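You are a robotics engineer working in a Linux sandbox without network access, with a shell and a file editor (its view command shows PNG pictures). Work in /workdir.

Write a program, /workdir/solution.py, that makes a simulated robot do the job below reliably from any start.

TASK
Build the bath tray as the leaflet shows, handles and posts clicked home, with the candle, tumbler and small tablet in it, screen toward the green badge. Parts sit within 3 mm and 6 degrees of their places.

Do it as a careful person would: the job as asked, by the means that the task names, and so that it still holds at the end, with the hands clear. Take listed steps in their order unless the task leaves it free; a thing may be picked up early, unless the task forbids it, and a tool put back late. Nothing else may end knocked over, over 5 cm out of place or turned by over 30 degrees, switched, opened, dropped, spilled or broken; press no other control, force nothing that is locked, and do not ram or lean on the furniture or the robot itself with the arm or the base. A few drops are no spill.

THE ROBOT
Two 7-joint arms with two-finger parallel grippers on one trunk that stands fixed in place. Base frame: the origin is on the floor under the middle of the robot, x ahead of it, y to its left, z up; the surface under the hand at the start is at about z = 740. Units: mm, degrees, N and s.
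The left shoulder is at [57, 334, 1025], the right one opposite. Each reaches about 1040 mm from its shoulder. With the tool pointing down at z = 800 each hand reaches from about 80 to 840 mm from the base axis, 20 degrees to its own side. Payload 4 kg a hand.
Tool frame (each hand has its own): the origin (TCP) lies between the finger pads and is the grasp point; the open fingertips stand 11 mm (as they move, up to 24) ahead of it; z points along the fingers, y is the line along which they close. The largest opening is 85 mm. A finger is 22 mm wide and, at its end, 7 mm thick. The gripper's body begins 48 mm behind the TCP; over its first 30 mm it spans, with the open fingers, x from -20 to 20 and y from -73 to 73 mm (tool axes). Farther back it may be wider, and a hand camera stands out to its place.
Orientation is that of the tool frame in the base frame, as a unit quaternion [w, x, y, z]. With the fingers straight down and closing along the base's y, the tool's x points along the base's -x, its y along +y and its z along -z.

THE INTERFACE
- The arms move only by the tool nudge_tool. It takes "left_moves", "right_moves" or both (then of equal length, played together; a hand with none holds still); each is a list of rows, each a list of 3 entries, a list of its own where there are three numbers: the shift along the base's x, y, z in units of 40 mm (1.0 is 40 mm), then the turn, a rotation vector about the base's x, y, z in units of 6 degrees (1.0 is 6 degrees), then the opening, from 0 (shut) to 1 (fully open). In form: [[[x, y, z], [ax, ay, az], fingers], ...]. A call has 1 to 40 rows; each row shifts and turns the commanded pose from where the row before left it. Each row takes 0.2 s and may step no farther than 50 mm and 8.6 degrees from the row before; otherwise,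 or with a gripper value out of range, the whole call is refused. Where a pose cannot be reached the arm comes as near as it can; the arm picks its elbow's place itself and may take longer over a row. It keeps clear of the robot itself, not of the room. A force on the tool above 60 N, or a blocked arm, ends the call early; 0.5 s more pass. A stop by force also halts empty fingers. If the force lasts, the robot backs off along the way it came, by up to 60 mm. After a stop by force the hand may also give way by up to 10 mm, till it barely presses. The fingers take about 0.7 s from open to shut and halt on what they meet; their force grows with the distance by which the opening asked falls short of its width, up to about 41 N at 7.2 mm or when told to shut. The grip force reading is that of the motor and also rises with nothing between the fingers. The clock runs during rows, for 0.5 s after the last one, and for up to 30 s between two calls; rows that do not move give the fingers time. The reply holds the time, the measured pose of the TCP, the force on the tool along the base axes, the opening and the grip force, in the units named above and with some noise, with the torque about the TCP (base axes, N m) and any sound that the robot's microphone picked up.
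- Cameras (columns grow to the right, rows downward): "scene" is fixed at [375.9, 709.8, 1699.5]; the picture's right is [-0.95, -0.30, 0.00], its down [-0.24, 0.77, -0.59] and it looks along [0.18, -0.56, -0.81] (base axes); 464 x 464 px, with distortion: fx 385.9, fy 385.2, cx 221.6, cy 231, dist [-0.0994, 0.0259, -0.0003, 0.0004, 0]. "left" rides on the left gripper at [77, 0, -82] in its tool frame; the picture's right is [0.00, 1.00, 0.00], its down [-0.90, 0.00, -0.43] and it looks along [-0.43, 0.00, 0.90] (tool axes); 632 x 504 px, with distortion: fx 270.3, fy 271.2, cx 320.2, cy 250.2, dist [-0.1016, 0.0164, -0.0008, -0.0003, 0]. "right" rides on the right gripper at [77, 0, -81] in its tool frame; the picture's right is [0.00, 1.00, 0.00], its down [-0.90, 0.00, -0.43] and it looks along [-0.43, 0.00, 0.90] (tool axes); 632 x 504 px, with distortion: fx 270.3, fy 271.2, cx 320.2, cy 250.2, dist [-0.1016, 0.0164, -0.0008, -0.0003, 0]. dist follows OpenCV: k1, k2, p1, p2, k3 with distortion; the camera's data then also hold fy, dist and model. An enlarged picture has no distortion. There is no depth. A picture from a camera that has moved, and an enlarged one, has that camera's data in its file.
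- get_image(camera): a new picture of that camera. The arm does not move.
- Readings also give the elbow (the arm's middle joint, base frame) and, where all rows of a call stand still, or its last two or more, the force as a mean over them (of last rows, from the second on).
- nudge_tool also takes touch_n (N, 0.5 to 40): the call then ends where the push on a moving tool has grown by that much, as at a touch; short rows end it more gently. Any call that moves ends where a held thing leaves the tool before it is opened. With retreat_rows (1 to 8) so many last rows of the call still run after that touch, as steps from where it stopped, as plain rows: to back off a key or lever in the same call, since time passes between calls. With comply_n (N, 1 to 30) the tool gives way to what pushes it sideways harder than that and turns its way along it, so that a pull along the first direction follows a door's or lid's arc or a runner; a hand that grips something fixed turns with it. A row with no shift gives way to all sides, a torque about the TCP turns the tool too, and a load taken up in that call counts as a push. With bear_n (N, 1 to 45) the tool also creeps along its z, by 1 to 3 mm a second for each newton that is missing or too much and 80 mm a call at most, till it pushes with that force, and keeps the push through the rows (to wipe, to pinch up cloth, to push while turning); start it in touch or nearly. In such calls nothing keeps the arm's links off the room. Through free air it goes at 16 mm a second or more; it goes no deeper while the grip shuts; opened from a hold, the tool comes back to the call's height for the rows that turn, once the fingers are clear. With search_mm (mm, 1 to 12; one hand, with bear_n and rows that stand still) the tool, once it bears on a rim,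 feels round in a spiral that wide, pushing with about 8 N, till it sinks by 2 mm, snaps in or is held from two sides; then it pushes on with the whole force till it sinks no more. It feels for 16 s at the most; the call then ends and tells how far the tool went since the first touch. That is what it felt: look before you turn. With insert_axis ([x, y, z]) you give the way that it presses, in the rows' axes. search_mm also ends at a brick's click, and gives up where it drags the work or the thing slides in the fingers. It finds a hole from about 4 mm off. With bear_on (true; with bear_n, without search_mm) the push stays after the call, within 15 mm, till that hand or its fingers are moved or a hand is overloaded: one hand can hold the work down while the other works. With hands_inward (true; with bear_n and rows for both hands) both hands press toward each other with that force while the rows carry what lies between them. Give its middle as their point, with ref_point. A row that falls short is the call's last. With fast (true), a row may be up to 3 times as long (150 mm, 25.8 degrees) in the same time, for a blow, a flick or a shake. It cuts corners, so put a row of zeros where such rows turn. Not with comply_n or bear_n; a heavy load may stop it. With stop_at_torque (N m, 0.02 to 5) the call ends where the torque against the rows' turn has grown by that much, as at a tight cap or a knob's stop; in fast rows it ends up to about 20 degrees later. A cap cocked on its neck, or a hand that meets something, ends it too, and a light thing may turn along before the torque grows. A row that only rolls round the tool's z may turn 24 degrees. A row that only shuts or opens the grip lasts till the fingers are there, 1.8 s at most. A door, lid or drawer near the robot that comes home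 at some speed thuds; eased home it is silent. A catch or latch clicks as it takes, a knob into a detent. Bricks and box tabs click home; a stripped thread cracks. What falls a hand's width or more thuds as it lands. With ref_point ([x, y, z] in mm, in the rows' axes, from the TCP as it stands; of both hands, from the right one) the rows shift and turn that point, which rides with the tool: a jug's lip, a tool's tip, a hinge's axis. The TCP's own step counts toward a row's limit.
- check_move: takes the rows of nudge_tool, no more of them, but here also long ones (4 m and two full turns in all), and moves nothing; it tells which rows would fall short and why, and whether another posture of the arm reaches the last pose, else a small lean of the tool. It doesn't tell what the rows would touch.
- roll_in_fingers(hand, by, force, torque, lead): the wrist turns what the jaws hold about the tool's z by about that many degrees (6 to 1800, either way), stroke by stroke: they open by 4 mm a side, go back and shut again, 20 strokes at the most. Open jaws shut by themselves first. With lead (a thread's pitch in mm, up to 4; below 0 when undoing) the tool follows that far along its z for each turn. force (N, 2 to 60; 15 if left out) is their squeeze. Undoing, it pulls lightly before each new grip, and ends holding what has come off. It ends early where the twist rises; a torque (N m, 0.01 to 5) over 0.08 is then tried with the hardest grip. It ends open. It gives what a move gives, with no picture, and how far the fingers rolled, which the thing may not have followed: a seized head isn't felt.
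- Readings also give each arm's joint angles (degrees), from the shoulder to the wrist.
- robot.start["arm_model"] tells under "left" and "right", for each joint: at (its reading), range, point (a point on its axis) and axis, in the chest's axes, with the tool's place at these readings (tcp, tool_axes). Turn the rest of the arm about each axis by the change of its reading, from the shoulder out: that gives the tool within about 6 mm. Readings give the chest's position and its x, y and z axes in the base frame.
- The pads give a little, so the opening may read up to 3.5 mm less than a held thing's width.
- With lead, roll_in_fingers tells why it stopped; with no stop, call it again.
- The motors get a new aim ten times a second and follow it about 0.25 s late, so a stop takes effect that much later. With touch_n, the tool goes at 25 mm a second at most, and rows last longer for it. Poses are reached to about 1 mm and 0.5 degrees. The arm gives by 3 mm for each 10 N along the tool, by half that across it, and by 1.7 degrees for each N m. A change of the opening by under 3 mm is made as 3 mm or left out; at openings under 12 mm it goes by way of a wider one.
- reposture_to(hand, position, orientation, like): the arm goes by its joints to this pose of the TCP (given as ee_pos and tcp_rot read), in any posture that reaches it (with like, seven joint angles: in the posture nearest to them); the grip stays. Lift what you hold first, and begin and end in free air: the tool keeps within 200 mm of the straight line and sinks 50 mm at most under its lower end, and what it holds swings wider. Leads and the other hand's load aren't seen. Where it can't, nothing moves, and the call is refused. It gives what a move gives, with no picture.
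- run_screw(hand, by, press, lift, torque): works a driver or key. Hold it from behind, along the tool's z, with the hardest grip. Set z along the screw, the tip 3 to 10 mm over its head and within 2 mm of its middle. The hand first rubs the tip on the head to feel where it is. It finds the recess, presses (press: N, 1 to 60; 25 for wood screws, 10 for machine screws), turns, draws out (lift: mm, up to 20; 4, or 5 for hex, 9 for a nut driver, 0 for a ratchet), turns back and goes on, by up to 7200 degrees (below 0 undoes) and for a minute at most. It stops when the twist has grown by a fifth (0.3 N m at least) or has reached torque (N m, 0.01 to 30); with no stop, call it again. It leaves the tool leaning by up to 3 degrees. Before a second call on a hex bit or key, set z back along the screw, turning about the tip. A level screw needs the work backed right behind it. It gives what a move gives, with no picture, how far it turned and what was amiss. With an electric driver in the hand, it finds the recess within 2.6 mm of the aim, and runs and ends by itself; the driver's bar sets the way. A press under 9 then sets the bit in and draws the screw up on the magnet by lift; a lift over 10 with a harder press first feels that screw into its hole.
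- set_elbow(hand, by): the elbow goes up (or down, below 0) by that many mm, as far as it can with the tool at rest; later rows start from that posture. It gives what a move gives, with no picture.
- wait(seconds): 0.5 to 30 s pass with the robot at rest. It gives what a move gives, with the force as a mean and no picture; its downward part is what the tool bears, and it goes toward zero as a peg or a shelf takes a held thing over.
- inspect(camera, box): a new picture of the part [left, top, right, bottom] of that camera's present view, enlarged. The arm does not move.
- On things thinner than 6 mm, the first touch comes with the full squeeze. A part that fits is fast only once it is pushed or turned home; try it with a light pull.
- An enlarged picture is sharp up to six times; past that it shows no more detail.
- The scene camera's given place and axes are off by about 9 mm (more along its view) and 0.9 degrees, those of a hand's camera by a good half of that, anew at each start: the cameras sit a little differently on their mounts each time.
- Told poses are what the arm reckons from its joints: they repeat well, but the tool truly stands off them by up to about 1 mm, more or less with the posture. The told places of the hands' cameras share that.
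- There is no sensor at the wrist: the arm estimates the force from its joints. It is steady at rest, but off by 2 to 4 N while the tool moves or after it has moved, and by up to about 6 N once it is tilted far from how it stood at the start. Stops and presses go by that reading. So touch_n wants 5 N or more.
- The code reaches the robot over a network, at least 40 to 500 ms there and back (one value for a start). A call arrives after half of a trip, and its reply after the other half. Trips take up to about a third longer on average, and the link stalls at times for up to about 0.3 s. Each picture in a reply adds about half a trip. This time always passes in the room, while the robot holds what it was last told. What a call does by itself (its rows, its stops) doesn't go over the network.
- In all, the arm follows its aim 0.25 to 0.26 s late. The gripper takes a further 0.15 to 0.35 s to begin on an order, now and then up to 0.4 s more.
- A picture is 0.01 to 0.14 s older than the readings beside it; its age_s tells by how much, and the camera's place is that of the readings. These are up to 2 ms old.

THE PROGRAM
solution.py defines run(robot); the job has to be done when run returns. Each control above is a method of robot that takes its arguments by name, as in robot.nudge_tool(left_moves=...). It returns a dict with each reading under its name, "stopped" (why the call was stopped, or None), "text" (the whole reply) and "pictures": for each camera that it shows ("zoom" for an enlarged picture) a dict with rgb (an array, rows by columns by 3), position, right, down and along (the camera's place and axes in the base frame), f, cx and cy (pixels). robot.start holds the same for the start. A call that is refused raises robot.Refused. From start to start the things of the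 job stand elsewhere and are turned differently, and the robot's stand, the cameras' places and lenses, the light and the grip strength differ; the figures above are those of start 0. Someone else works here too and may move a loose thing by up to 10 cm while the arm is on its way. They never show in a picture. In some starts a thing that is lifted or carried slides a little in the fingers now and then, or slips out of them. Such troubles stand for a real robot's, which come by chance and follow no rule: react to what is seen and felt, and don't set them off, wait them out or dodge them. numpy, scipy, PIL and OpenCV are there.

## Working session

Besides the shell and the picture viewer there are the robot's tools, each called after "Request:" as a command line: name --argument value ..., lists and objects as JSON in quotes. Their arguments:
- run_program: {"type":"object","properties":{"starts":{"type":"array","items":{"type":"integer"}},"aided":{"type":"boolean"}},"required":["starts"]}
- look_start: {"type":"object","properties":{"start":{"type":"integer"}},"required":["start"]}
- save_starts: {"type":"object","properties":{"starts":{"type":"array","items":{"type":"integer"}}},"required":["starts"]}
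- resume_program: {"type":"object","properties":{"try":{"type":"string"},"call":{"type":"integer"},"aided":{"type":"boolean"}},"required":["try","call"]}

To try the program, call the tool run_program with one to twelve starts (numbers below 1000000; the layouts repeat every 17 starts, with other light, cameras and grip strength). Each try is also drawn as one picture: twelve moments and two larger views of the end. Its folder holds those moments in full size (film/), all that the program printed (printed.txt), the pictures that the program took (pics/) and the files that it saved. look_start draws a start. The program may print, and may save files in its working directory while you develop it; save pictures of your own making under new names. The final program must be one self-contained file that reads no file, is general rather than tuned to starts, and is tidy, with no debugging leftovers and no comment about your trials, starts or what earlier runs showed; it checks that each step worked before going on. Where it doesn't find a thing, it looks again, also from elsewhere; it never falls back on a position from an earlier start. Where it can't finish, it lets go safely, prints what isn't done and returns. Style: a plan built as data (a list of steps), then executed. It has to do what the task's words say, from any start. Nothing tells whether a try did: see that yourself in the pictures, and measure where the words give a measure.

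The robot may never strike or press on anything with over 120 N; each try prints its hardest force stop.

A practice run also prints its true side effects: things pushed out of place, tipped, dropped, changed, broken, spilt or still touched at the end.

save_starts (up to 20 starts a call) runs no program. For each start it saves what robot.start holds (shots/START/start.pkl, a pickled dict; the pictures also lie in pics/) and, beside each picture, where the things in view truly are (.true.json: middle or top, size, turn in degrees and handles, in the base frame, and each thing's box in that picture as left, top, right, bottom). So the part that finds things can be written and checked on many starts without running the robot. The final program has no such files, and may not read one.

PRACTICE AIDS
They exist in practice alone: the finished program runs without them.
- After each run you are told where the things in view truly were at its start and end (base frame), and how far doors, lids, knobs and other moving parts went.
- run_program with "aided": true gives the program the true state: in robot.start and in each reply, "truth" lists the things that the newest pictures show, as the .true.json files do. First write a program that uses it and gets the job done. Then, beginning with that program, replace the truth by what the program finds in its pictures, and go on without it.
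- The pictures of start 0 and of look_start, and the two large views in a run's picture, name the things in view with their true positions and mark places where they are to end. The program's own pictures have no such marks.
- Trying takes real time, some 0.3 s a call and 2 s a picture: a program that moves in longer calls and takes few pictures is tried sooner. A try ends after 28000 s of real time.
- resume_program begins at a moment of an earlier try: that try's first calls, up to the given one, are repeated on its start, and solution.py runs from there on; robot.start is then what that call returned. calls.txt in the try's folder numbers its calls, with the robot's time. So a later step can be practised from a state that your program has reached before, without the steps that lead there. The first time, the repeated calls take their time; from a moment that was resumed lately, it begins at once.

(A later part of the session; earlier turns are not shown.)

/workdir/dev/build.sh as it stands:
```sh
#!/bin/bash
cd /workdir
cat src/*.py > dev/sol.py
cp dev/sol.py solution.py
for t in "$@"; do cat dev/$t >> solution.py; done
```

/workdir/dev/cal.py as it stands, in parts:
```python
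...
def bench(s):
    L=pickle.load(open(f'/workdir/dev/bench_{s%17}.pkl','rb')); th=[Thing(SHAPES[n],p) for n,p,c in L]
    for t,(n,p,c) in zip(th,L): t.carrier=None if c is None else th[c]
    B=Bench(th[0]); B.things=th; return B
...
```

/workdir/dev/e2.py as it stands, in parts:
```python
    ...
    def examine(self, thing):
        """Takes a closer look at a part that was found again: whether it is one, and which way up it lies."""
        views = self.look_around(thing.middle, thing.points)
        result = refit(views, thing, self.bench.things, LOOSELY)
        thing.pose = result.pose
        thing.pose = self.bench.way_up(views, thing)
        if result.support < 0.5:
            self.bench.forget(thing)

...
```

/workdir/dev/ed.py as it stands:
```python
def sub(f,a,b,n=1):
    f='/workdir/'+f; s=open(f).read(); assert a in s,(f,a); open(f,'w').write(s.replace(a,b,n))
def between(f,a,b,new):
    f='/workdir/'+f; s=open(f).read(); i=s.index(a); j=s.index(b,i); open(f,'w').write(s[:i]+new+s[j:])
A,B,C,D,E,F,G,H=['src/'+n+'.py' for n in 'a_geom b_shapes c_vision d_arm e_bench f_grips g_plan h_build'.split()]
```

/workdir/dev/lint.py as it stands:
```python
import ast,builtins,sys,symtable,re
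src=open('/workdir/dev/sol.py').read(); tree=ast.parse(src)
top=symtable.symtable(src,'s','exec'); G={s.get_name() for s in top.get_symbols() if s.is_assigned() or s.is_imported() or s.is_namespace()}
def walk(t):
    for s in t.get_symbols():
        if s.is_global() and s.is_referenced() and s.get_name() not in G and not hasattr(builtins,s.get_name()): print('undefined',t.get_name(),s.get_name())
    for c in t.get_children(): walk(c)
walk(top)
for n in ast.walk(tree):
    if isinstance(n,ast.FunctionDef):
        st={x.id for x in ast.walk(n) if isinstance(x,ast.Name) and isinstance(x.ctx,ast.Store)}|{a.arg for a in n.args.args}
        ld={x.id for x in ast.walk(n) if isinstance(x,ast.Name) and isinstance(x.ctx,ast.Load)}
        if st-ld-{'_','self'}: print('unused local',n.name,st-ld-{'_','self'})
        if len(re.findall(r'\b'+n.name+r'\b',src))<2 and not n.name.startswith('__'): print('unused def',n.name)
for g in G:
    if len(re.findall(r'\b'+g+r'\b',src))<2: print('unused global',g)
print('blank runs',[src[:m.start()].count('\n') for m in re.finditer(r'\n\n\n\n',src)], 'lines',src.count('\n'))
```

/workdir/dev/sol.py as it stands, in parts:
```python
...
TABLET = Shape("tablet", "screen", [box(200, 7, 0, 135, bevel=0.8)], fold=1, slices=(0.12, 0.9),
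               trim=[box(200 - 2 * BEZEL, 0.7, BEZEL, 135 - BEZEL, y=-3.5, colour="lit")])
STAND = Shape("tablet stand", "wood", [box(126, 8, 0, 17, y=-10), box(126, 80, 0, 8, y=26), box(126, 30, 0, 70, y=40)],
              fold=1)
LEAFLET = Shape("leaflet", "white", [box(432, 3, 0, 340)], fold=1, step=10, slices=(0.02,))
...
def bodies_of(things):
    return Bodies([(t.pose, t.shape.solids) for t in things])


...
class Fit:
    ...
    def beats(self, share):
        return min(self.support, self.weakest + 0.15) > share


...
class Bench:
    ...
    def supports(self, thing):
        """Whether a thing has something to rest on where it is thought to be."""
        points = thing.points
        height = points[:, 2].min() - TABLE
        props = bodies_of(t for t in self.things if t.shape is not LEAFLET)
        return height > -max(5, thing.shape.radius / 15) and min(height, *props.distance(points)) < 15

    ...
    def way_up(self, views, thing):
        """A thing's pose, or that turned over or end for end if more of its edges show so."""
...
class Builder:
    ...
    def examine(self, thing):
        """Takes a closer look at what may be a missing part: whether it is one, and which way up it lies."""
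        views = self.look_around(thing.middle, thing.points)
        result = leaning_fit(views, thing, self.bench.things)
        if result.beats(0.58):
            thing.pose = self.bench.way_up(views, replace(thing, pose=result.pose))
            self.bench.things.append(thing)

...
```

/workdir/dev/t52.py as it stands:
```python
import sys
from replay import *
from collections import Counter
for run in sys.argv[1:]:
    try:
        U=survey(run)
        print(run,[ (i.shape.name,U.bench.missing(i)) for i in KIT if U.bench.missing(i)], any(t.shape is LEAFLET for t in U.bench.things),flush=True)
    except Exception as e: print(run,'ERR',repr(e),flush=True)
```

Request:
run_program --starts '[301,303,308,310]' --aided true

```text
start 301: the program ran to its end; ended at 479 s after 302 calls; force stops 0; side effects: none; picture: runs/027_start301/film.png
truly, at the start (base frame, mm): bath tray frame middle [543.0, 130.0, 759.0], turned -90.0 degrees; peg slat middle [461.0, 604.0, 751.0], turned 10.0 degrees; plain slat middle [481.0, -258.0, 747.0], turned 1.0 degrees; socket slat middle [588.0, 552.0, 755.0], turned -4.0 degrees; plain slat middle [362.0, 636.0, 747.0], turned 1.0 degrees; socket slat middle [556.0, -263.0, 755.0], turned 0.0 degrees; plain slat middle [717.0, 630.0, 747.0], turned 51.0 degrees; peg slat middle [397.0, -236.0, 751.0], turned -2.0 degrees; back bar middle [825.0, -213.0, 747.0], turned 153.0 degrees; grooved ledge middle [642.0, -296.0, 750.0], turned -87.0 degrees; votive dish middle [370.0, 197.0, 753.0], turned 54.0 degrees; tumbler holder middle [365.0, 84.0, 754.0], turned 46.0 degrees; votive candle middle [677.0, 286.0, 763.0], turned 111.0 degrees; tumbler middle [717.0, 415.0, 784.0], turned 115.0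 degrees; small tablet middle [701.0, -31.0, 814.0], turned -93.0 degrees; tray handle middle [362.0, 359.0, 757.0], turned -16.0 degrees
truly, at the end (base frame, mm): bath tray frame middle [543.0, 130.0, 759.0], turned -90.0 degrees; peg slat middle [542.0, 328.0, 779.0], turned -90.0 degrees; plain slat middle [544.0, -1.0, 775.0], turned -90.0 degrees; socket slat middle [543.0, 196.0, 783.0], turned -90.0 degrees; plain slat middle [542.0, 262.0, 775.0], turned -89.0 degrees; socket slat middle [544.0, 64.0, 783.0], turned -90.0 degrees; plain slat middle [543.0, 130.0, 775.0], turned 90.0 degrees; peg slat middle [545.0, -68.0, 779.0], turned -90.0 degrees; back bar middle [825.0, -213.0, 747.0], turned 153.0 degrees; grooved ledge middle [642.0, -296.0, 750.0], turned -87.0 degrees; votive dish middle [370.0, 197.0, 753.0], turned 54.0 degrees; tumbler holder middle [365.0, 84.0, 754.0], turned 46.0 degrees; votive candle middle [677.0, 286.0, 763.0], turned 111.0 degrees; tumbler middle [717.0, 415.0, 784.0], turned 115.0 degrees; small tablet middle [701.0, -31.0, 814.0], turned -93.0 degrees; tray handle middle [362.0, 359.0, 757.0], turned -16.0 degrees
The bath tray is built.

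start 303: the program ran to its end; ended at 705 s after 365 calls; force stops 0; side effects: none; picture: runs/027_start303/film.png
truly, at the start (base frame, mm): bath tray frame middle [508.0, 41.0, 759.0], turned -90.0 degrees; peg slat middle [434.0, 503.0, 751.0], turned -13.0 degrees; plain slat middle [399.0, -370.0, 747.0], turned -19.0 degrees; socket slat middle [546.0, 481.0, 755.0], turned 2.0 degrees; plain slat middle [335.0, 458.0, 747.0], turned -6.0 degrees; socket slat middle [498.0, -378.0, 755.0], turned -5.0 degrees; plain slat middle [665.0, 491.0, 747.0], turned 174.0 degrees; peg slat middle [304.0, -176.0, 751.0], turned -176.0 degrees; back bar middle [786.0, -332.0, 747.0], turned 130.0 degrees; grooved ledge middle [579.0, -395.0, 750.0], turned -87.0 degrees; votive dish middle [340.0, 125.0, 753.0], turned 157.0 degrees; tumbler holder middle [335.0, 6.0, 754.0], turned -102.0 degrees; votive candle middle [655.0, 254.0, 763.0], turned -52.0 degrees; tumbler middle [748.0, 249.0, 784.0], turned 88.0 degrees; small tablet middle [664.0, -122.0, 814.0], turned -105.0 degrees; tray handle middle [349.0, 263.0, 751.0], turned -49.0 degrees
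truly, at the end (base frame, mm): bath tray frame middle [508.0, 41.0, 759.0], turned -90.0 degrees; peg slat middle [506.0, 239.0, 779.0], turned -90.0 degrees; plain slat middle [509.0, -91.0, 775.0], turned -90.0 degrees; socket slat middle [507.0, 107.0, 783.0], turned -90.0 degrees; plain slat middle [507.0, 41.0, 775.0], turned -90.0 degrees; socket slat middle [508.0, -25.0, 783.0], turned -90.0 degrees; plain slat middle [507.0, 173.0, 775.0], turned 90.0 degrees; peg slat middle [509.0, -157.0, 779.0], turned -90.0 degrees; back bar middle [786.0, -332.0, 747.0], turned 130.0 degrees; grooved ledge middle [579.0, -395.0, 750.0], turned -87.0 degrees; votive dish middle [340.0, 125.0, 753.0], turned 157.0 degrees; tumbler holder middle [335.0, 6.0, 754.0], turned -102.0 degrees; votive candle middle [655.0, 254.0, 763.0], turned -52.0 degrees; tumbler middle [748.0, 249.0, 784.0], turned 88.0 degrees; small tablet middle [664.0, -122.0, 814.0], turned -105.0 degrees; tray handle middle [349.0, 263.0, 751.0], turned -49.0 degrees
The bath tray is built.

start 308: the program ran to its end; ended at 584 s after 339 calls; force stops 0; side effects: none; picture: runs/027_start308/film.png
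truly, at the start (base frame, mm): bath tray frame middle [564.0, 27.0, 759.0], turned -90.0 degrees; peg slat middle [466.0, 486.0, 751.0], turned -5.0 degrees; plain slat middle [466.0, -369.0, 747.0], turned 2.0 degrees; socket slat middle [561.0, 476.0, 755.0], turned 1.0 degrees; plain slat middle [387.0, 408.0, 747.0], turned -8.0 degrees; socket slat middle [543.0, -356.0, 755.0], turned 1.0 degrees; plain slat middle [630.0, 453.0, 747.0], turned -4.0 degrees; peg slat middle [371.0, -351.0, 751.0], turned 9.0 degrees; back bar middle [865.0, -307.0, 747.0], turned -165.0 degrees; grooved ledge middle [633.0, -361.0, 750.0], turned -89.0 degrees; votive dish middle [407.0, 95.0, 753.0], turned 66.0 degrees; tumbler holder middle [410.0, -38.0, 754.0], turned 173.0 degrees; votive candle middle [759.0, 186.0, 763.0], turned 101.0 degrees; tumbler middle [790.0, 419.0, 784.0], turned 179.0 degrees; small tablet middle [743.0, -110.0, 814.0], turned -99.0 degrees; tray handle middle [396.0, 238.0, 751.0], turned -146.0 degrees
truly, at the end (base frame, mm): bath tray frame middle [564.0, 27.0, 759.0], turned -90.0 degrees; peg slat middle [564.0, 225.0, 779.0], turned -90.0 degrees; plain slat middle [564.0, -104.0, 775.0], turned 90.0 degrees; socket slat middle [564.0, 93.0, 783.0], turned -90.0 degrees; plain slat middle [564.0, 28.0, 775.0], turned -90.0 degrees; socket slat middle [564.0, -39.0, 783.0], turned -90.0 degrees; plain slat middle [564.0, 159.0, 775.0], turned -90.0 degrees; peg slat middle [564.0, -170.0, 779.0], turned 90.0 degrees; back bar middle [865.0, -307.0, 747.0], turned -165.0 degrees; grooved ledge middle [633.0, -361.0, 750.0], turned -89.0 degrees; votive dish middle [407.0, 95.0, 753.0], turned 66.0 degrees; tumbler holder middle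 [410.0, -38.0, 754.0], turned 173.0 degrees; votive candle middle [759.0, 186.0, 763.0], turned 101.0 degrees; tumbler middle [790.0, 419.0, 784.0], turned 179.0 degrees; small tablet middle [743.0, -110.0, 814.0], turned -99.0 degrees; tray handle middle [396.0, 238.0, 751.0], turned -146.0 degrees
The bath tray is built.

start 310: the program ran to its end; ended at 539 s after 288 calls; force stops 0; side effects: none; picture: runs/027_start310/film.png
truly, at the start (base frame, mm): bath tray frame middle [500.0, 14.0, 759.0], turned -93.0 degrees; peg slat middle [424.0, 418.0, 751.0], turned 6.0 degrees; plain slat middle [411.0, -416.0, 747.0], turned -6.0 degrees; socket slat middle [531.0, 434.0, 755.0], turned 4.0 degrees; plain slat middle [342.0, 451.0, 747.0], turned -7.0 degrees; socket slat middle [511.0, -405.0, 755.0], turned -13.0 degrees; plain slat middle [645.0, 465.0, 747.0], turned 6.0 degrees; peg slat middle [325.0, -367.0, 751.0], turned 175.0 degrees; back bar middle [718.0, -495.0, 747.0], turned -70.0 degrees; grooved ledge middle [817.0, -318.0, 750.0], turned -83.0 degrees; votive dish middle [351.0, 83.0, 753.0], turned 123.0 degrees; tumbler holder middle [319.0, -55.0, 754.0], turned 155.0 degrees; votive candle middle [700.0, 329.0, 763.0], turned -153.0 degrees; tumbler middle [685.0, 194.0, 784.0], turned -131.0 degrees; small tablet middle [698.0, -181.0, 814.0], turned -95.0 degrees; tray handle middle [339.0, 193.0, 751.0], turned -4.0 degrees
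truly, at the end (base frame, mm): bath tray frame middle [500.0, 14.0, 759.0], turned -93.0 degrees; peg slat middle [510.0, 211.0, 779.0], turned -93.0 degrees; plain slat middle [494.0, -118.0, 775.0], turned 87.0 degrees; socket slat middle [504.0, 79.0, 783.0], turned -93.0 degrees; plain slat middle [501.0, 13.0, 775.0], turned -93.0 degrees; socket slat middle [497.0, -52.0, 783.0], turned -93.0 degrees; plain slat middle [507.0, 145.0, 775.0], turned -93.0 degrees; peg slat middle [491.0, -184.0, 779.0], turned -93.0 degrees; back bar middle [718.0, -495.0, 747.0], turned -70.0 degrees; grooved ledge middle [817.0, -318.0, 750.0], turned -83.0 degrees; votive dish middle [351.0, 83.0, 753.0], turned 123.0 degrees; tumbler holder middle [319.0, -55.0, 754.0], turned 155.0 degrees; votive candle middle [700.0, 329.0, 763.0], turned -153.0 degrees; tumbler middle [685.0, 194.0, 784.0], turned -131.0 degrees; small tablet middle [698.0, -181.0, 814.0], turned -95.0 degrees; tray handle middle [339.0, 193.0, 751.0], turned -4.0 degrees
GAVE UP post (right): no grip suits it as it lies
The bath tray is built.
```

```bash
cd /workdir && dev/build.sh; for s in 301 303 308 310; do echo == $s; grep -n "DEVDROP\|GAVE\|TROUBLE\|Trouble\|snap" runs/027_start$s/log.txt | cut -c1-170 | head -20; done
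```

```text
== 301
247:[224 350]   . l nud 3  [569.3, 194.7, 901.8] F [-1.0, 1.0, 14.0] w 0.0  heard: snap
260:[233 362] DEVDROP post
265:[236 366] TROUBLE insert it slipped out of the fingers
323:[284 439]   . l nud 3  [568.6, 62.9, 901.9] F [-5.0, 1.0, 25.0] w 0.0  heard: snap
== 303
216:[203 361] DEVDROP post
221:[206 366] TROUBLE insert it slipped out of the fingers
294:[268 495]   . r nud 3  [533.7, 108.2, 901.9] F [-4.0, -0.0, 25.0] w 0.0  heard: snap
308:[278 517] DEVDROP post
313:[281 521] TROUBLE insert it slipped out of the fingers
389:[346 658]   . l nud 3  [534.1, -22.2, 901.9] F [-4.0, 4.0, 25.0] w 0.0  heard: snap
== 308
201:[202 335] DEVDROP post
206:[205 340] TROUBLE insert it slipped out of the fingers
272:[264 451]   . l nud 3  [589.3, 92.6, 901.8] F [-2.0, 2.0, 23.0] w 0.0  heard: snap
285:[273 464] DEVDROP post
290:[276 467] TROUBLE insert it slipped out of the fingers
342:[322 543]   . l nud 3  [591.8, -39.8, 901.6] F [-3.0, 3.0, 24.0] w 0.0  heard: snap
== 310
218:[215 335] DEVDROP post
223:[218 339] TROUBLE insert it slipped out of the fingers
311:[285 501]   . r nud 3  [530.9, 79.6, 901.9] F [-3.0, -3.0, 27.0] w 0.0  heard: snap
316:[287 504] TROUBLE push no grip suits it as it lies
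319:[287 504] TROUBLE push no grip suits it as it lies
322:[287 504] TROUBLE push no grip suits it as it lies
325:[287 504] TROUBLE push no grip suits it as it lies
328:[287 504] TROUBLE push no grip suits it as it lies
331:[287 504] TROUBLE push no grip suits it as it lies
334:[287 504] TROUBLE push no grip suits it as it lies
337:[287 504] TROUBLE push no grip suits it as it lies
338:[287 504] GAVE UP post (right): no grip suits it as it lies
```

```bash
cd /workdir && ls runs/027_start310/film | tail -5; ls runs/027_start310/pics | grep png | tail -12; sed -n '/^def free_spots/,/^def way_to/p' solution.py
```

```text
07_240s.png
08_299s.png
09_352s.png
10_465s.png
11_539s.png
283_zoom.png
285_zoom.png
288_right.png
289_zoom.png
295_right.png
296_zoom.png
298_right.png
299_zoom.png
303_right.png
304_zoom.png
308_right.png
309_zoom.png
def free_spots(bench, thing, near):
    """Places on the table with room for a thing, those on its way to a point first."""
    spots = np.array([(x, y, TABLE + 10) for x, y in product(*(np.arange(*span, 30.0) for span in bench.area))
                      if cv2.pointPolygonTest(bench.outline, (x, y), True) > 0.7 * thing.shape.radius])
    room = bodies_of(bench.without(thing)).distance(spots, 150) - np.ptp(thing.shape.corners[:, 0]) / 2
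    cost = norm(spots - near) + 0.5 * norm(spots - thing.middle) - 2 * room.clip(0, 60)
    chosen = []
    for spot in spots[room > 15][np.argsort(cost[room > 15])]:
        if all(norm(spot - other) > 70 for other in chosen):
            chosen.append(spot)
    return chosen


def hands_clear(first, second):
    """Whether either of two hands can come and go, open, while the other holds the thing."""
    for still, moving in ((first, second), (second, first)):
        hand = Bodies([(still.grip, hand_solids(still.site.width) + WRIST)])
        points = hand_points(round(min(moving.site.width + 2 * GAPS[1], 85)))[0]
        if any(hand.distance(apply(moving.grip, points - Z * back), 12).min() < 9 for back in (0, 15, 35)):
            return False
    return True


def best_handover(arms, bench, thing, goal, shunned=()):
    """Two moves: one hand holds a thing out, turned, and the other takes it on to the goal."""
    others, placed = bench.without(thing), Thing(thing.shape, goal)
    obstacles, pairs = bodies_of(others), []
    for giver, taker in (arms, arms[::-1]):
        for first, second in product(islice(moves([giver], thing, thing.pose, others, shunned=shunned), 140),
                                     islice(moves([taker], placed, goal, others), 80)):
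            spread = angle(first.grip[:3, 2], second.grip[:3, 2])
            if 50 < spread < 140:
                pairs.append((first.cost / 2 + second.cost + (spread / 64) ** 2, first, second))
    spots = [spot for spot in free_spots(bench, thing, MEETING) if abs(spot[1]) < 180] + [MEETING]

    def at_ease(halt, *both):
        if not all(hand_fits(halt @ m.grip, min(m.site.width + 20, 85), obstacles, 20) for m in both):
            return False
        postures = (m.arm.chain.posture(halt @ m.grip) for m in both)
        return all(joints is not None and abs(joints[6]) < 155 for joints in postures)

    found = []
    for cost, first, second in sorted(pairs, key=lambda pair: pair[0]):
        if not hands_clear(first, second):
            continue
        a, b = first.grip[:3, 2], second.grip[:3, 2]
        up, left = -unit(a + b), unit(b - a) * first.arm.sign
        rest = thing.shape.resting(np.array([np.cross(left, up), left, up]))
        halts = np.array([planar(*spot[:2], height, yaw) @ rest
                          for spot, height, yaw in product(spots, range(50, 200, 25), range(-45, 46, 15))])
        costs = sum(strain(m.arm.chain, halts @ m.grip @ pose(-Z * back))
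                    for m in (first, second) for back in (0, STANDOFF))
        costs = costs / 2 + halts[:, 2, 3] / 50
        for k in np.argsort(costs)[:min(np.isfinite(costs).sum(), 30)]:
            if obstacles.distance(apply(halts[k], thing.shape.points)).min() > 25 and at_ease(halts[k], first, second):
                legs = [replace(first, goal=halts[k]), replace(second, thing=thing, gap=GAPS[1])]
                found.append((cost + costs[k], legs))
                break
        if len(found) > 30:
            break
    return min(found, key=lambda entry: entry[0])[1] if found else None


def nearest_rest(thing):
    """The rotation that lays a thing level on the side that is now lowest."""
    up = np.eye(3)[np.abs(thing.pose[2, :3]).argmax()]
    return Rotation.align_vectors([Z], [up * np.sign(up @ thing.pose[2, :3])])[0].as_matrix()


def best_relay(arms, bench, thing, goal, shunned=()):
    """A move that sets a thing on the table: upright where a new grip takes it to the goal, or else as it lies,
    where the other hand gets at it, or else just into the open."""
    others, spots = bench.without(thing), free_spots(bench, thing, MEETING)[:12]
    ways_on = ((UPRIGHT, lambda arm, placed: best_move(arms, placed, goal, others)),
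               (nearest_rest(thing), lambda arm, placed: best_move(set(arms) - {arm}, placed, placed.pose, others)),
               (nearest_rest(thing), lambda arm, placed: best_move([arm], placed, placed.pose, others)))
    for rest, way_on in ways_on:
        found = []
        for rank, spot in enumerate(spot for spot in spots if rest is UPRIGHT or norm(spot - thing.middle) > 50):
            for yaw in range(0, 360, 45) if rest is not UPRIGHT or thing.shape.fold else [0]:
                halt = planar(*spot[:2], 0, yaw) @ thing.shape.resting(rest)
                first = best_move(arms, thing, halt, others, fall=LONGEST_FALL, shunned=shunned)
                second = first and way_on(first.arm, Thing(thing.shape, halt))
                if second:
                    found.append((first.cost + second.cost + rank / 4, [first]))
            if len(found) > 6 or (rank > 3 and not found):
                break
        if found:
            return min(found, key=lambda entry: entry[0])[1]
    return None


def best_push(arms, bench, thing):
    """An arm and two tool poses between which its shut fingers slide a thing nearer, or into the open."""
    everything, others, points = bodies_of(bench.things), bodies_of(bench.without(thing)), thing.points
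    ways = [side * unit(axis * (1, 1, 0)) for axis in thing.pose[:3, :3].T if abs(axis[2]) < 0.5 for side in (-1, 1)]
    choices = []
    for way, length in product(ways, (30, 50, 75)):
        room = [others.distance(points + way * length * share + Z * 2, 25).min() for share in (0.25, 0.5, 0.75, 1)]
        margin = [cv2.pointPolygonTest(bench.outline, (thing.middle + way * by)[:2], True) for by in (0, length)]
        if min(room) < 0 or margin[1] < min(margin[0], 0):
            continue
        behind = np.r_[(thing.middle + way * ((points - thing.middle) @ way).min())[:2], points[:, 2].min()]
        for arm, camera, tilt, off in product(arms, range(0, 360, 90), (0, 15, 25, 35, 45), (12, 18, 26, 34)):
            lean = turn(np.cross(unit((behind - arm.chain.shoulder) * (1, 1, 0)), Z) * tilt)
            tips = pose(behind - way * off + Z * (4 + tilt / 7), lean)
            start = tips @ tool_down(0, 0, fingertip(0), heading(way) + camera)
            end = shifted(start, way * (length + 8))
            cost = (strain(arm.chain, start) + strain(arm.chain, end) + norm(thing.middle + way * length - MEETING) / 15
                    - room[-1] / 3 - min(off - tilt / 2.5, 18) / 6)
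            choices.append((cost, arm, start, end))
    for cost, arm, start, end in sorted(choices, key=lambda choice: choice[0]):
        if np.isfinite(cost) and hand_fits(start, 0, everything) and hand_fits(end, 0, others):
            return arm, start, end
    raise Trouble("no grip suits it as it lies")


def way_to(arm, goal, things):
```

```bash
cd /workdir && sed -n 223,290p runs/027_start310/log.txt | grep -v "  \. [lr] " | cut -c1-220 | head -40; ls runs/027_start310 | grep "^f2[2-7]" | head -40
```

```text
[218 339] TROUBLE insert it slipped out of the fingers
[218 339] ATTEMPT post (left)
[218 339] SEARCH 
[224 352] TAKE_STOCK -> ['missing', 'post']
[224 352]   fit tumbled post 3 sup 0.42 n 285 weak 0.39 d [-7.9, -7.6, 12.8] r [-7.9, 22.8, -0.1] at [584.3, 60.7, 909.8]
[224 352]   fit tumbled post 3 sup 0.11 n 205 weak 0.07 d [0.3, -0.7, 0.1] r [0.8, 0.2, 0.0] at [694.5, 48.4, 793.9]
[224 352]   fit tumbled post 3 sup 0.27 n 205 weak 0.21 d [18.6, -3.3, -25.0] r [1.6, -16.4, 0.1] at [692.4, 49.6, 768.8]
[224 352]   fit tumbled post 3 sup 0.26 n 181 weak 0.24 d [27.3, 1.1, -44.4] r [-1.4, 0.4, -0.0] at [680.6, 57.9, 749.4]
[224 352]   fit tumbled post 3 sup 0.18 n 300 weak 0.17 d [-9.3, 4.4, 15.1] r [9.9, 1.1, 0.0] at [623.7, 65.0, 808.9]
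[224 352]   fit tumbled post 3 sup 0.34 n 231 weak 0.29 d [-26.0, 0.7, -2.0] r [4.4, -3.7, 0.0] at [586.6, 65.1, 791.7]
[224 352]   fit tumbled post 3 sup 0.32 n 224 weak 0.30 d [-5.9, -1.7, 5.1] r [5.3, 2.0, 0.0] at [586.2, 66.5, 798.9]
[230 370] TAKE_STOCK -> ['missing', 'post']
[230 370]   fit tumbled post 3 sup 0.35 n 175 weak 0.28 d [0.5, -1.3, -0.0] r [0.8, 0.4, 0.0] at [592.7, 66.9, 897.1]
[230 370]   fit tumbled post 3 sup 0.23 n 232 weak 0.20 d [-0.0, 0.3, -0.2] r [0.0, -0.5, -0.0] at [694.2, 49.5, 793.6]
[230 370]   fit tumbled post 3 sup 0.39 n 267 weak 0.18 d [1.9, -2.8, 2.4] r [3.2, -4.8, 0.0] at [675.6, 50.2, 796.2]
[230 370]   fit tumbled post 3 sup 0.26 n 234 weak 0.16 d [8.6, -4.2, 0.1] r [0.3, -4.7, 0.0] at [662.0, 52.6, 793.9]
[230 370]   fit tumbled post 3 sup 0.31 n 301 weak 0.30 d [-21.2, -0.8, -8.8] r [4.1, -1.5, -0.0] at [611.7, 59.8, 785.0]
[230 370]   fit tumbled post 3 sup 0.43 n 237 weak 0.24 d [-11.7, -11.9, -11.1] r [-3.1, 7.5, 0.1] at [600.8, 52.5, 782.6]
[230 370]   fit tumbled post 3 sup 0.43 n 293 weak 0.41 d [9.2, -13.1, 3.9] r [-22.6, 14.0, -0.2] at [601.3, 55.1, 797.6]
[238 391] TAKE_STOCK -> ['missing', 'post']
[238 391]   fit tumbled post 3 sup 0.67 n 9 weak 0.37 d [-2.5, 1.3, -4.6] r [0.5, 0.5, 0.0] at [589.6, 69.5, 892.5]
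[238 391]   fit tumbled post 3 sup 0.00 n 0 weak 0.00 d [0.0, 0.0, 0.0] r [0.0, 0.0, 0.0] at [694.2, 49.1, 793.8]
[238 391]   fit tumbled post 3 sup 0.24 n 18 weak 0.12 d [1.4, 3.4, -0.6] r [0.7, -0.3, 0.0] at [675.2, 56.4, 793.1]
[238 391]   fit tumbled post 3 sup 0.27 n 35 weak 0.10 d [7.7, 16.4, -1.6] r [0.7, -0.2, -0.0] at [661.1, 73.2, 792.2]
[238 391]   fit tumbled post 3 sup 0.17 n 83 weak 0.09 d [-38.1, -1.0, -3.8] r [-3.1, 2.5, 0.0] at [594.9, 59.6, 789.9]
[238 391]   fit tumbled post 3 sup 0.09 n 66 weak 0.09 d [0.1, 0.2, -0.1] r [0.1, -0.1, -0.0] at [612.7, 64.6, 793.7]
[238 391]   fit tumbled post 3 sup 0.18 n 88 weak 0.12 d [-0.2, -0.4, 0.5] r [0.2, -0.0, 0.0] at [592.0, 67.8, 794.2]
[245 412] TAKE_STOCK -> ['missing', 'post']
[245 412]   fit tumbled post 3 sup 0.21 n 113 weak 0.19 d [7.9, 1.2, -13.0] r [0.0, -2.1, -0.0] at [600.1, 69.4, 884.0]
[245 412]   fit tumbled post 3 sup 0.16 n 159 weak 0.14 d [0.4, 0.3, 0.3] r [-0.1, -0.4, -0.0] at [694.5, 49.4, 794.1]
[245 412]   fit tumbled post 3 sup 0.22 n 178 weak 0.16 d [-0.8, 0.3, 0.8] r [-0.1, -0.2, -0.0] at [673.0, 53.2, 794.6]
[245 412]   fit tumbled post 3 sup 0.27 n 233 weak 0.26 d [-17.2, -7.0, -7.8] r [-6.8, -3.9, -0.0] at [636.2, 49.7, 786.0]
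[245 412]   fit tumbled post 3 sup 0.33 n 215 weak 0.29 d [2.0, -4.1, -3.3] r [2.0, -2.6, 0.0] at [635.0, 56.5, 790.4]
[245 412]   fit tumbled post 3 sup 0.31 n 215 weak 0.28 d [-1.2, -0.5, -0.1] r [-0.2, 0.1, 0.0] at [611.3, 63.9, 793.7]
[245 412]   fit tumbled post 3 sup 0.38 n 159 weak 0.34 d [-3.7, 4.2, -11.6] r [-2.2, 8.1, -0.1] at [588.4, 72.4, 782.2]
[251 430]   fit examine post 3 sup 0.78 n 126 weak 0.48 d [0.3, 2.7, -1.1] r [-1.2, 0.1, -0.1] at [691.3, -221.5, 801.8]
[251 430] EXAMINED post kept [691.0, -231.0, 802.0] tilt 92 flip [1.0, -1.0, -1.0]
[251 430] PICK right post at [696.0, -11.0, 794.0] site (0, 0, 66) tilt 15 tip 0 gap 10 cost 1.3 to [529.0, 79.0, 783.0]
[253 465]   fit confirm post block 1 sup 0.63 n 124 weak 0.52 d [0.8, -0.8, 0.0] r [0.0, 0.0, 0.0] at [695.8, 18.6, 751.0]
[254 465]   fit confirm post 2 sup 0.91 n 172 weak 0.68 d [-2.0, 0.2, 0.0] r [-0.0, -0.0, -0.0] at [694.4, -11.5, 793.8]
f224_post.jpg
f230_post.jpg
f238_post.jpg
f245_post.jpg
f251_post.jpg
f253_block.jpg
f254_post.jpg
f261_post.jpg
f264_post.jpg
f269_post.jpg
f274_post.jpg
```

View /workdir/runs/027_start310/f251_post.jpg

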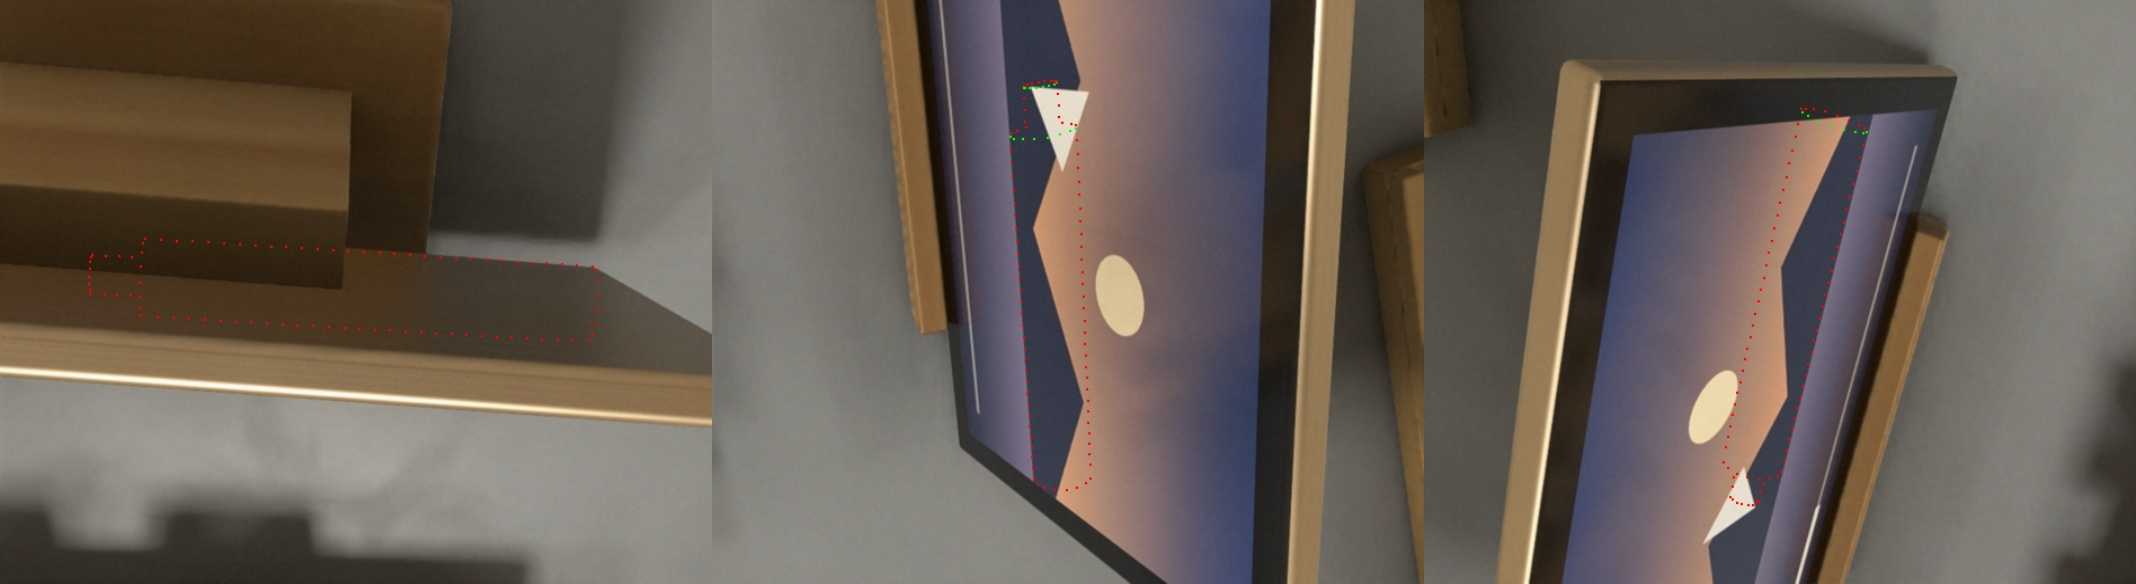

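View /workdir/runs/027_start310/f230_post.jpg

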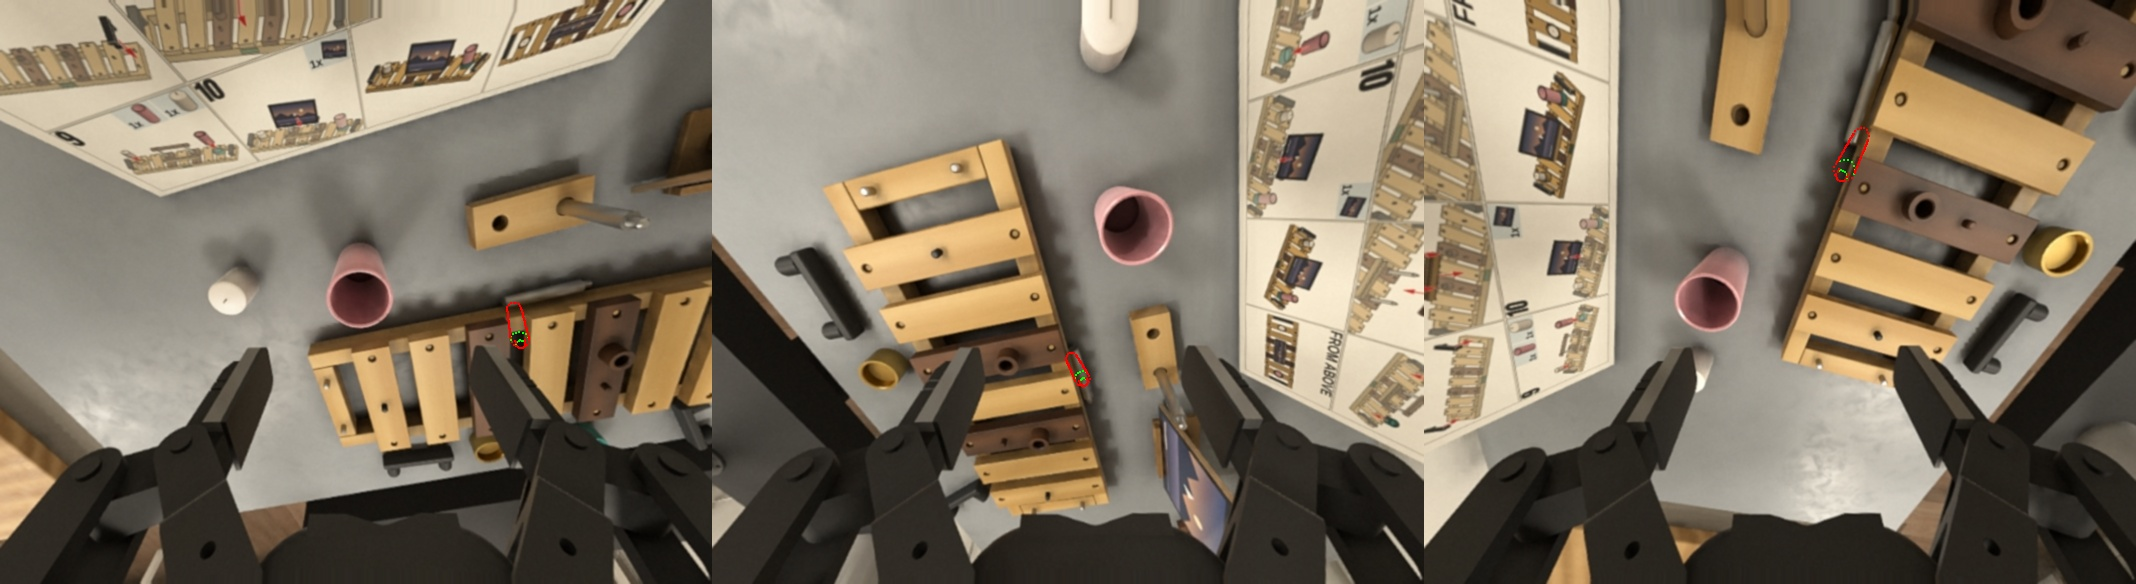

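```bash
cd /workdir/dev && cat > e15.py <<'EOF'
from ed import *
sub(E,"props = bodies_of(t for t in self.things if t.shape is not LEAFLET)","props = bodies_of(t for t in self.things if t.shape not in (LEAFLET, TABLET, STAND))")
sub(H,'''        if result.beats(0.58):
            thing.pose = self.bench.way_up(views, replace(thing, pose=result.pose))
''','''        thing.pose = result.pose
        if result.beats(0.58) and self.bench.supports(thing):
            thing.pose = self.bench.way_up(views, thing)
''')
EOF
python e15.py && cd .. && dev/build.sh && python dev/lint.py; awk 'length>120' dev/sol.py; cd dev && timeout 400 python t52.py 023_start300 024_start310 025_start315; cd ..; cmp solution.py dev/sol.py && diff dev/good_024.py solution.py; head -20 solution.py
```

```text
unused local glide {'x', 'y'}
unused def run
unused global run
blank runs [] lines 2135
023_start300 [] True
024_start310 [] True
025_start315 [] True
1030,1031c1030,1031
<     def possible(self, views, thing):
<         """Whether a thing bears the right mark and has room where it is thought to be."""
---
>     def supports(self, thing):
>         """Whether a thing has something to rest on where it is thought to be."""
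1033,1034c1033,1040
<         return (marked(views, thing) and points[:, 2].min() > TABLE - max(5, thing.shape.radius / 15)
<                 and bodies_of(self.things).distance(points).min() > -5)
---
>         height = points[:, 2].min() - TABLE
>         props = bodies_of(t for t in self.things if t.shape not in (LEAFLET, TABLET, STAND))
>         return height > -max(5, thing.shape.radius / 15) and min(height, *props.distance(points)) < 15
> 
>     def possible(self, views, thing):
>         """Whether a thing bears the right mark, and has room and support where it is thought to be."""
>         room = bodies_of(self.things).distance(thing.points).min()
>         return room > -5 and self.supports(thing) and marked(views, thing)
1079,1081c1085,1089
<             result = fit(views, hunch, self.things, (3, 1.5), (2, 2, 1, 0.5, 0.5, 1))
<             if result.support > 0.45:
<                 found.append((result.support + 0.05, replace(hunch, pose=result.pose)))
---
>             result = refit(views, hunch, self.things, LOOSELY)
>             thing = Thing(shape, result.pose)
>             if result.support > 0.45 and self.supports(thing):
>                 found.append((result.support + 0.05, thing))
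>         count = 10 if shape.colour == "steel" else 3      # each gap between two slats may pass for a steel rod
1085c1093
<                        for t in propose(views, shape, resting, self.like(shape), area, 3, atop=True)]
---
>                        for t in propose(views, shape, resting, self.like(shape), area, count, atop=True)]
1190,1191c1198,1199
<     POST: [Site((0, 0, 66), 14, None, (12, 8, 4, 0))]
<           + [Site((0, 0, z), 14, None, (8, 4, 0), cost=1) for z in (47, 20)],
---
>     POST: [Site((0, 0, 66), 14, None, (12, 8, 6, 4, 3, 2))]
>           + [Site((0, 0, z), 14, None, (8, 6, 4, 3, 2), cost=1) for z in (47, 20)],
1749,1750c1757,1759
<         if result.beats(0.58):
<             thing.pose = self.bench.way_up(views, replace(thing, pose=result.pose))
---
>         thing.pose = result.pose
>         if result.beats(0.58) and self.bench.supports(thing):
>             thing.pose = self.bench.way_up(views, thing)
1752a1762,1767
>     def trail(self, thing):
>         """A thing as it stood before it was lifted, at places along the way that it was carried."""
>         return [Thing(thing.shape, shifted(arm.origin.pose, (thing.middle - arm.origin.middle) * (share, share, 0)))
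>                 for arm in self.arms if arm.origin and arm.origin.shape is thing.shape
>                 for share in np.linspace(0, 1, 6)]
> 
1756a1772
>         hunches = list(last_seen)
1758a1775
>             hunches += self.trail(thing)
1768c1785
<                 for thing in bench.tumbled(views, shape, area, [*usual, *last_seen])[:3]:
---
>                 for thing in bench.tumbled(views, shape, area, usual + hunches)[:3]:
"""Builds the bath tray of the leaflet with two arms and their hand cameras.

Lengths are in mm, angles in degrees, poses are 4 x 4 matrices.
"""
from contextlib import suppress
from dataclasses import dataclass, replace
from functools import cached_property, lru_cache
from itertools import islice, product

import cv2
import numpy as np
from scipy.optimize import linprog
from scipy.spatial.transform import Rotation

# ---------------------------------------------------------------- geometry

TABLE = 740.0
X, Y, Z = np.eye(3)
```

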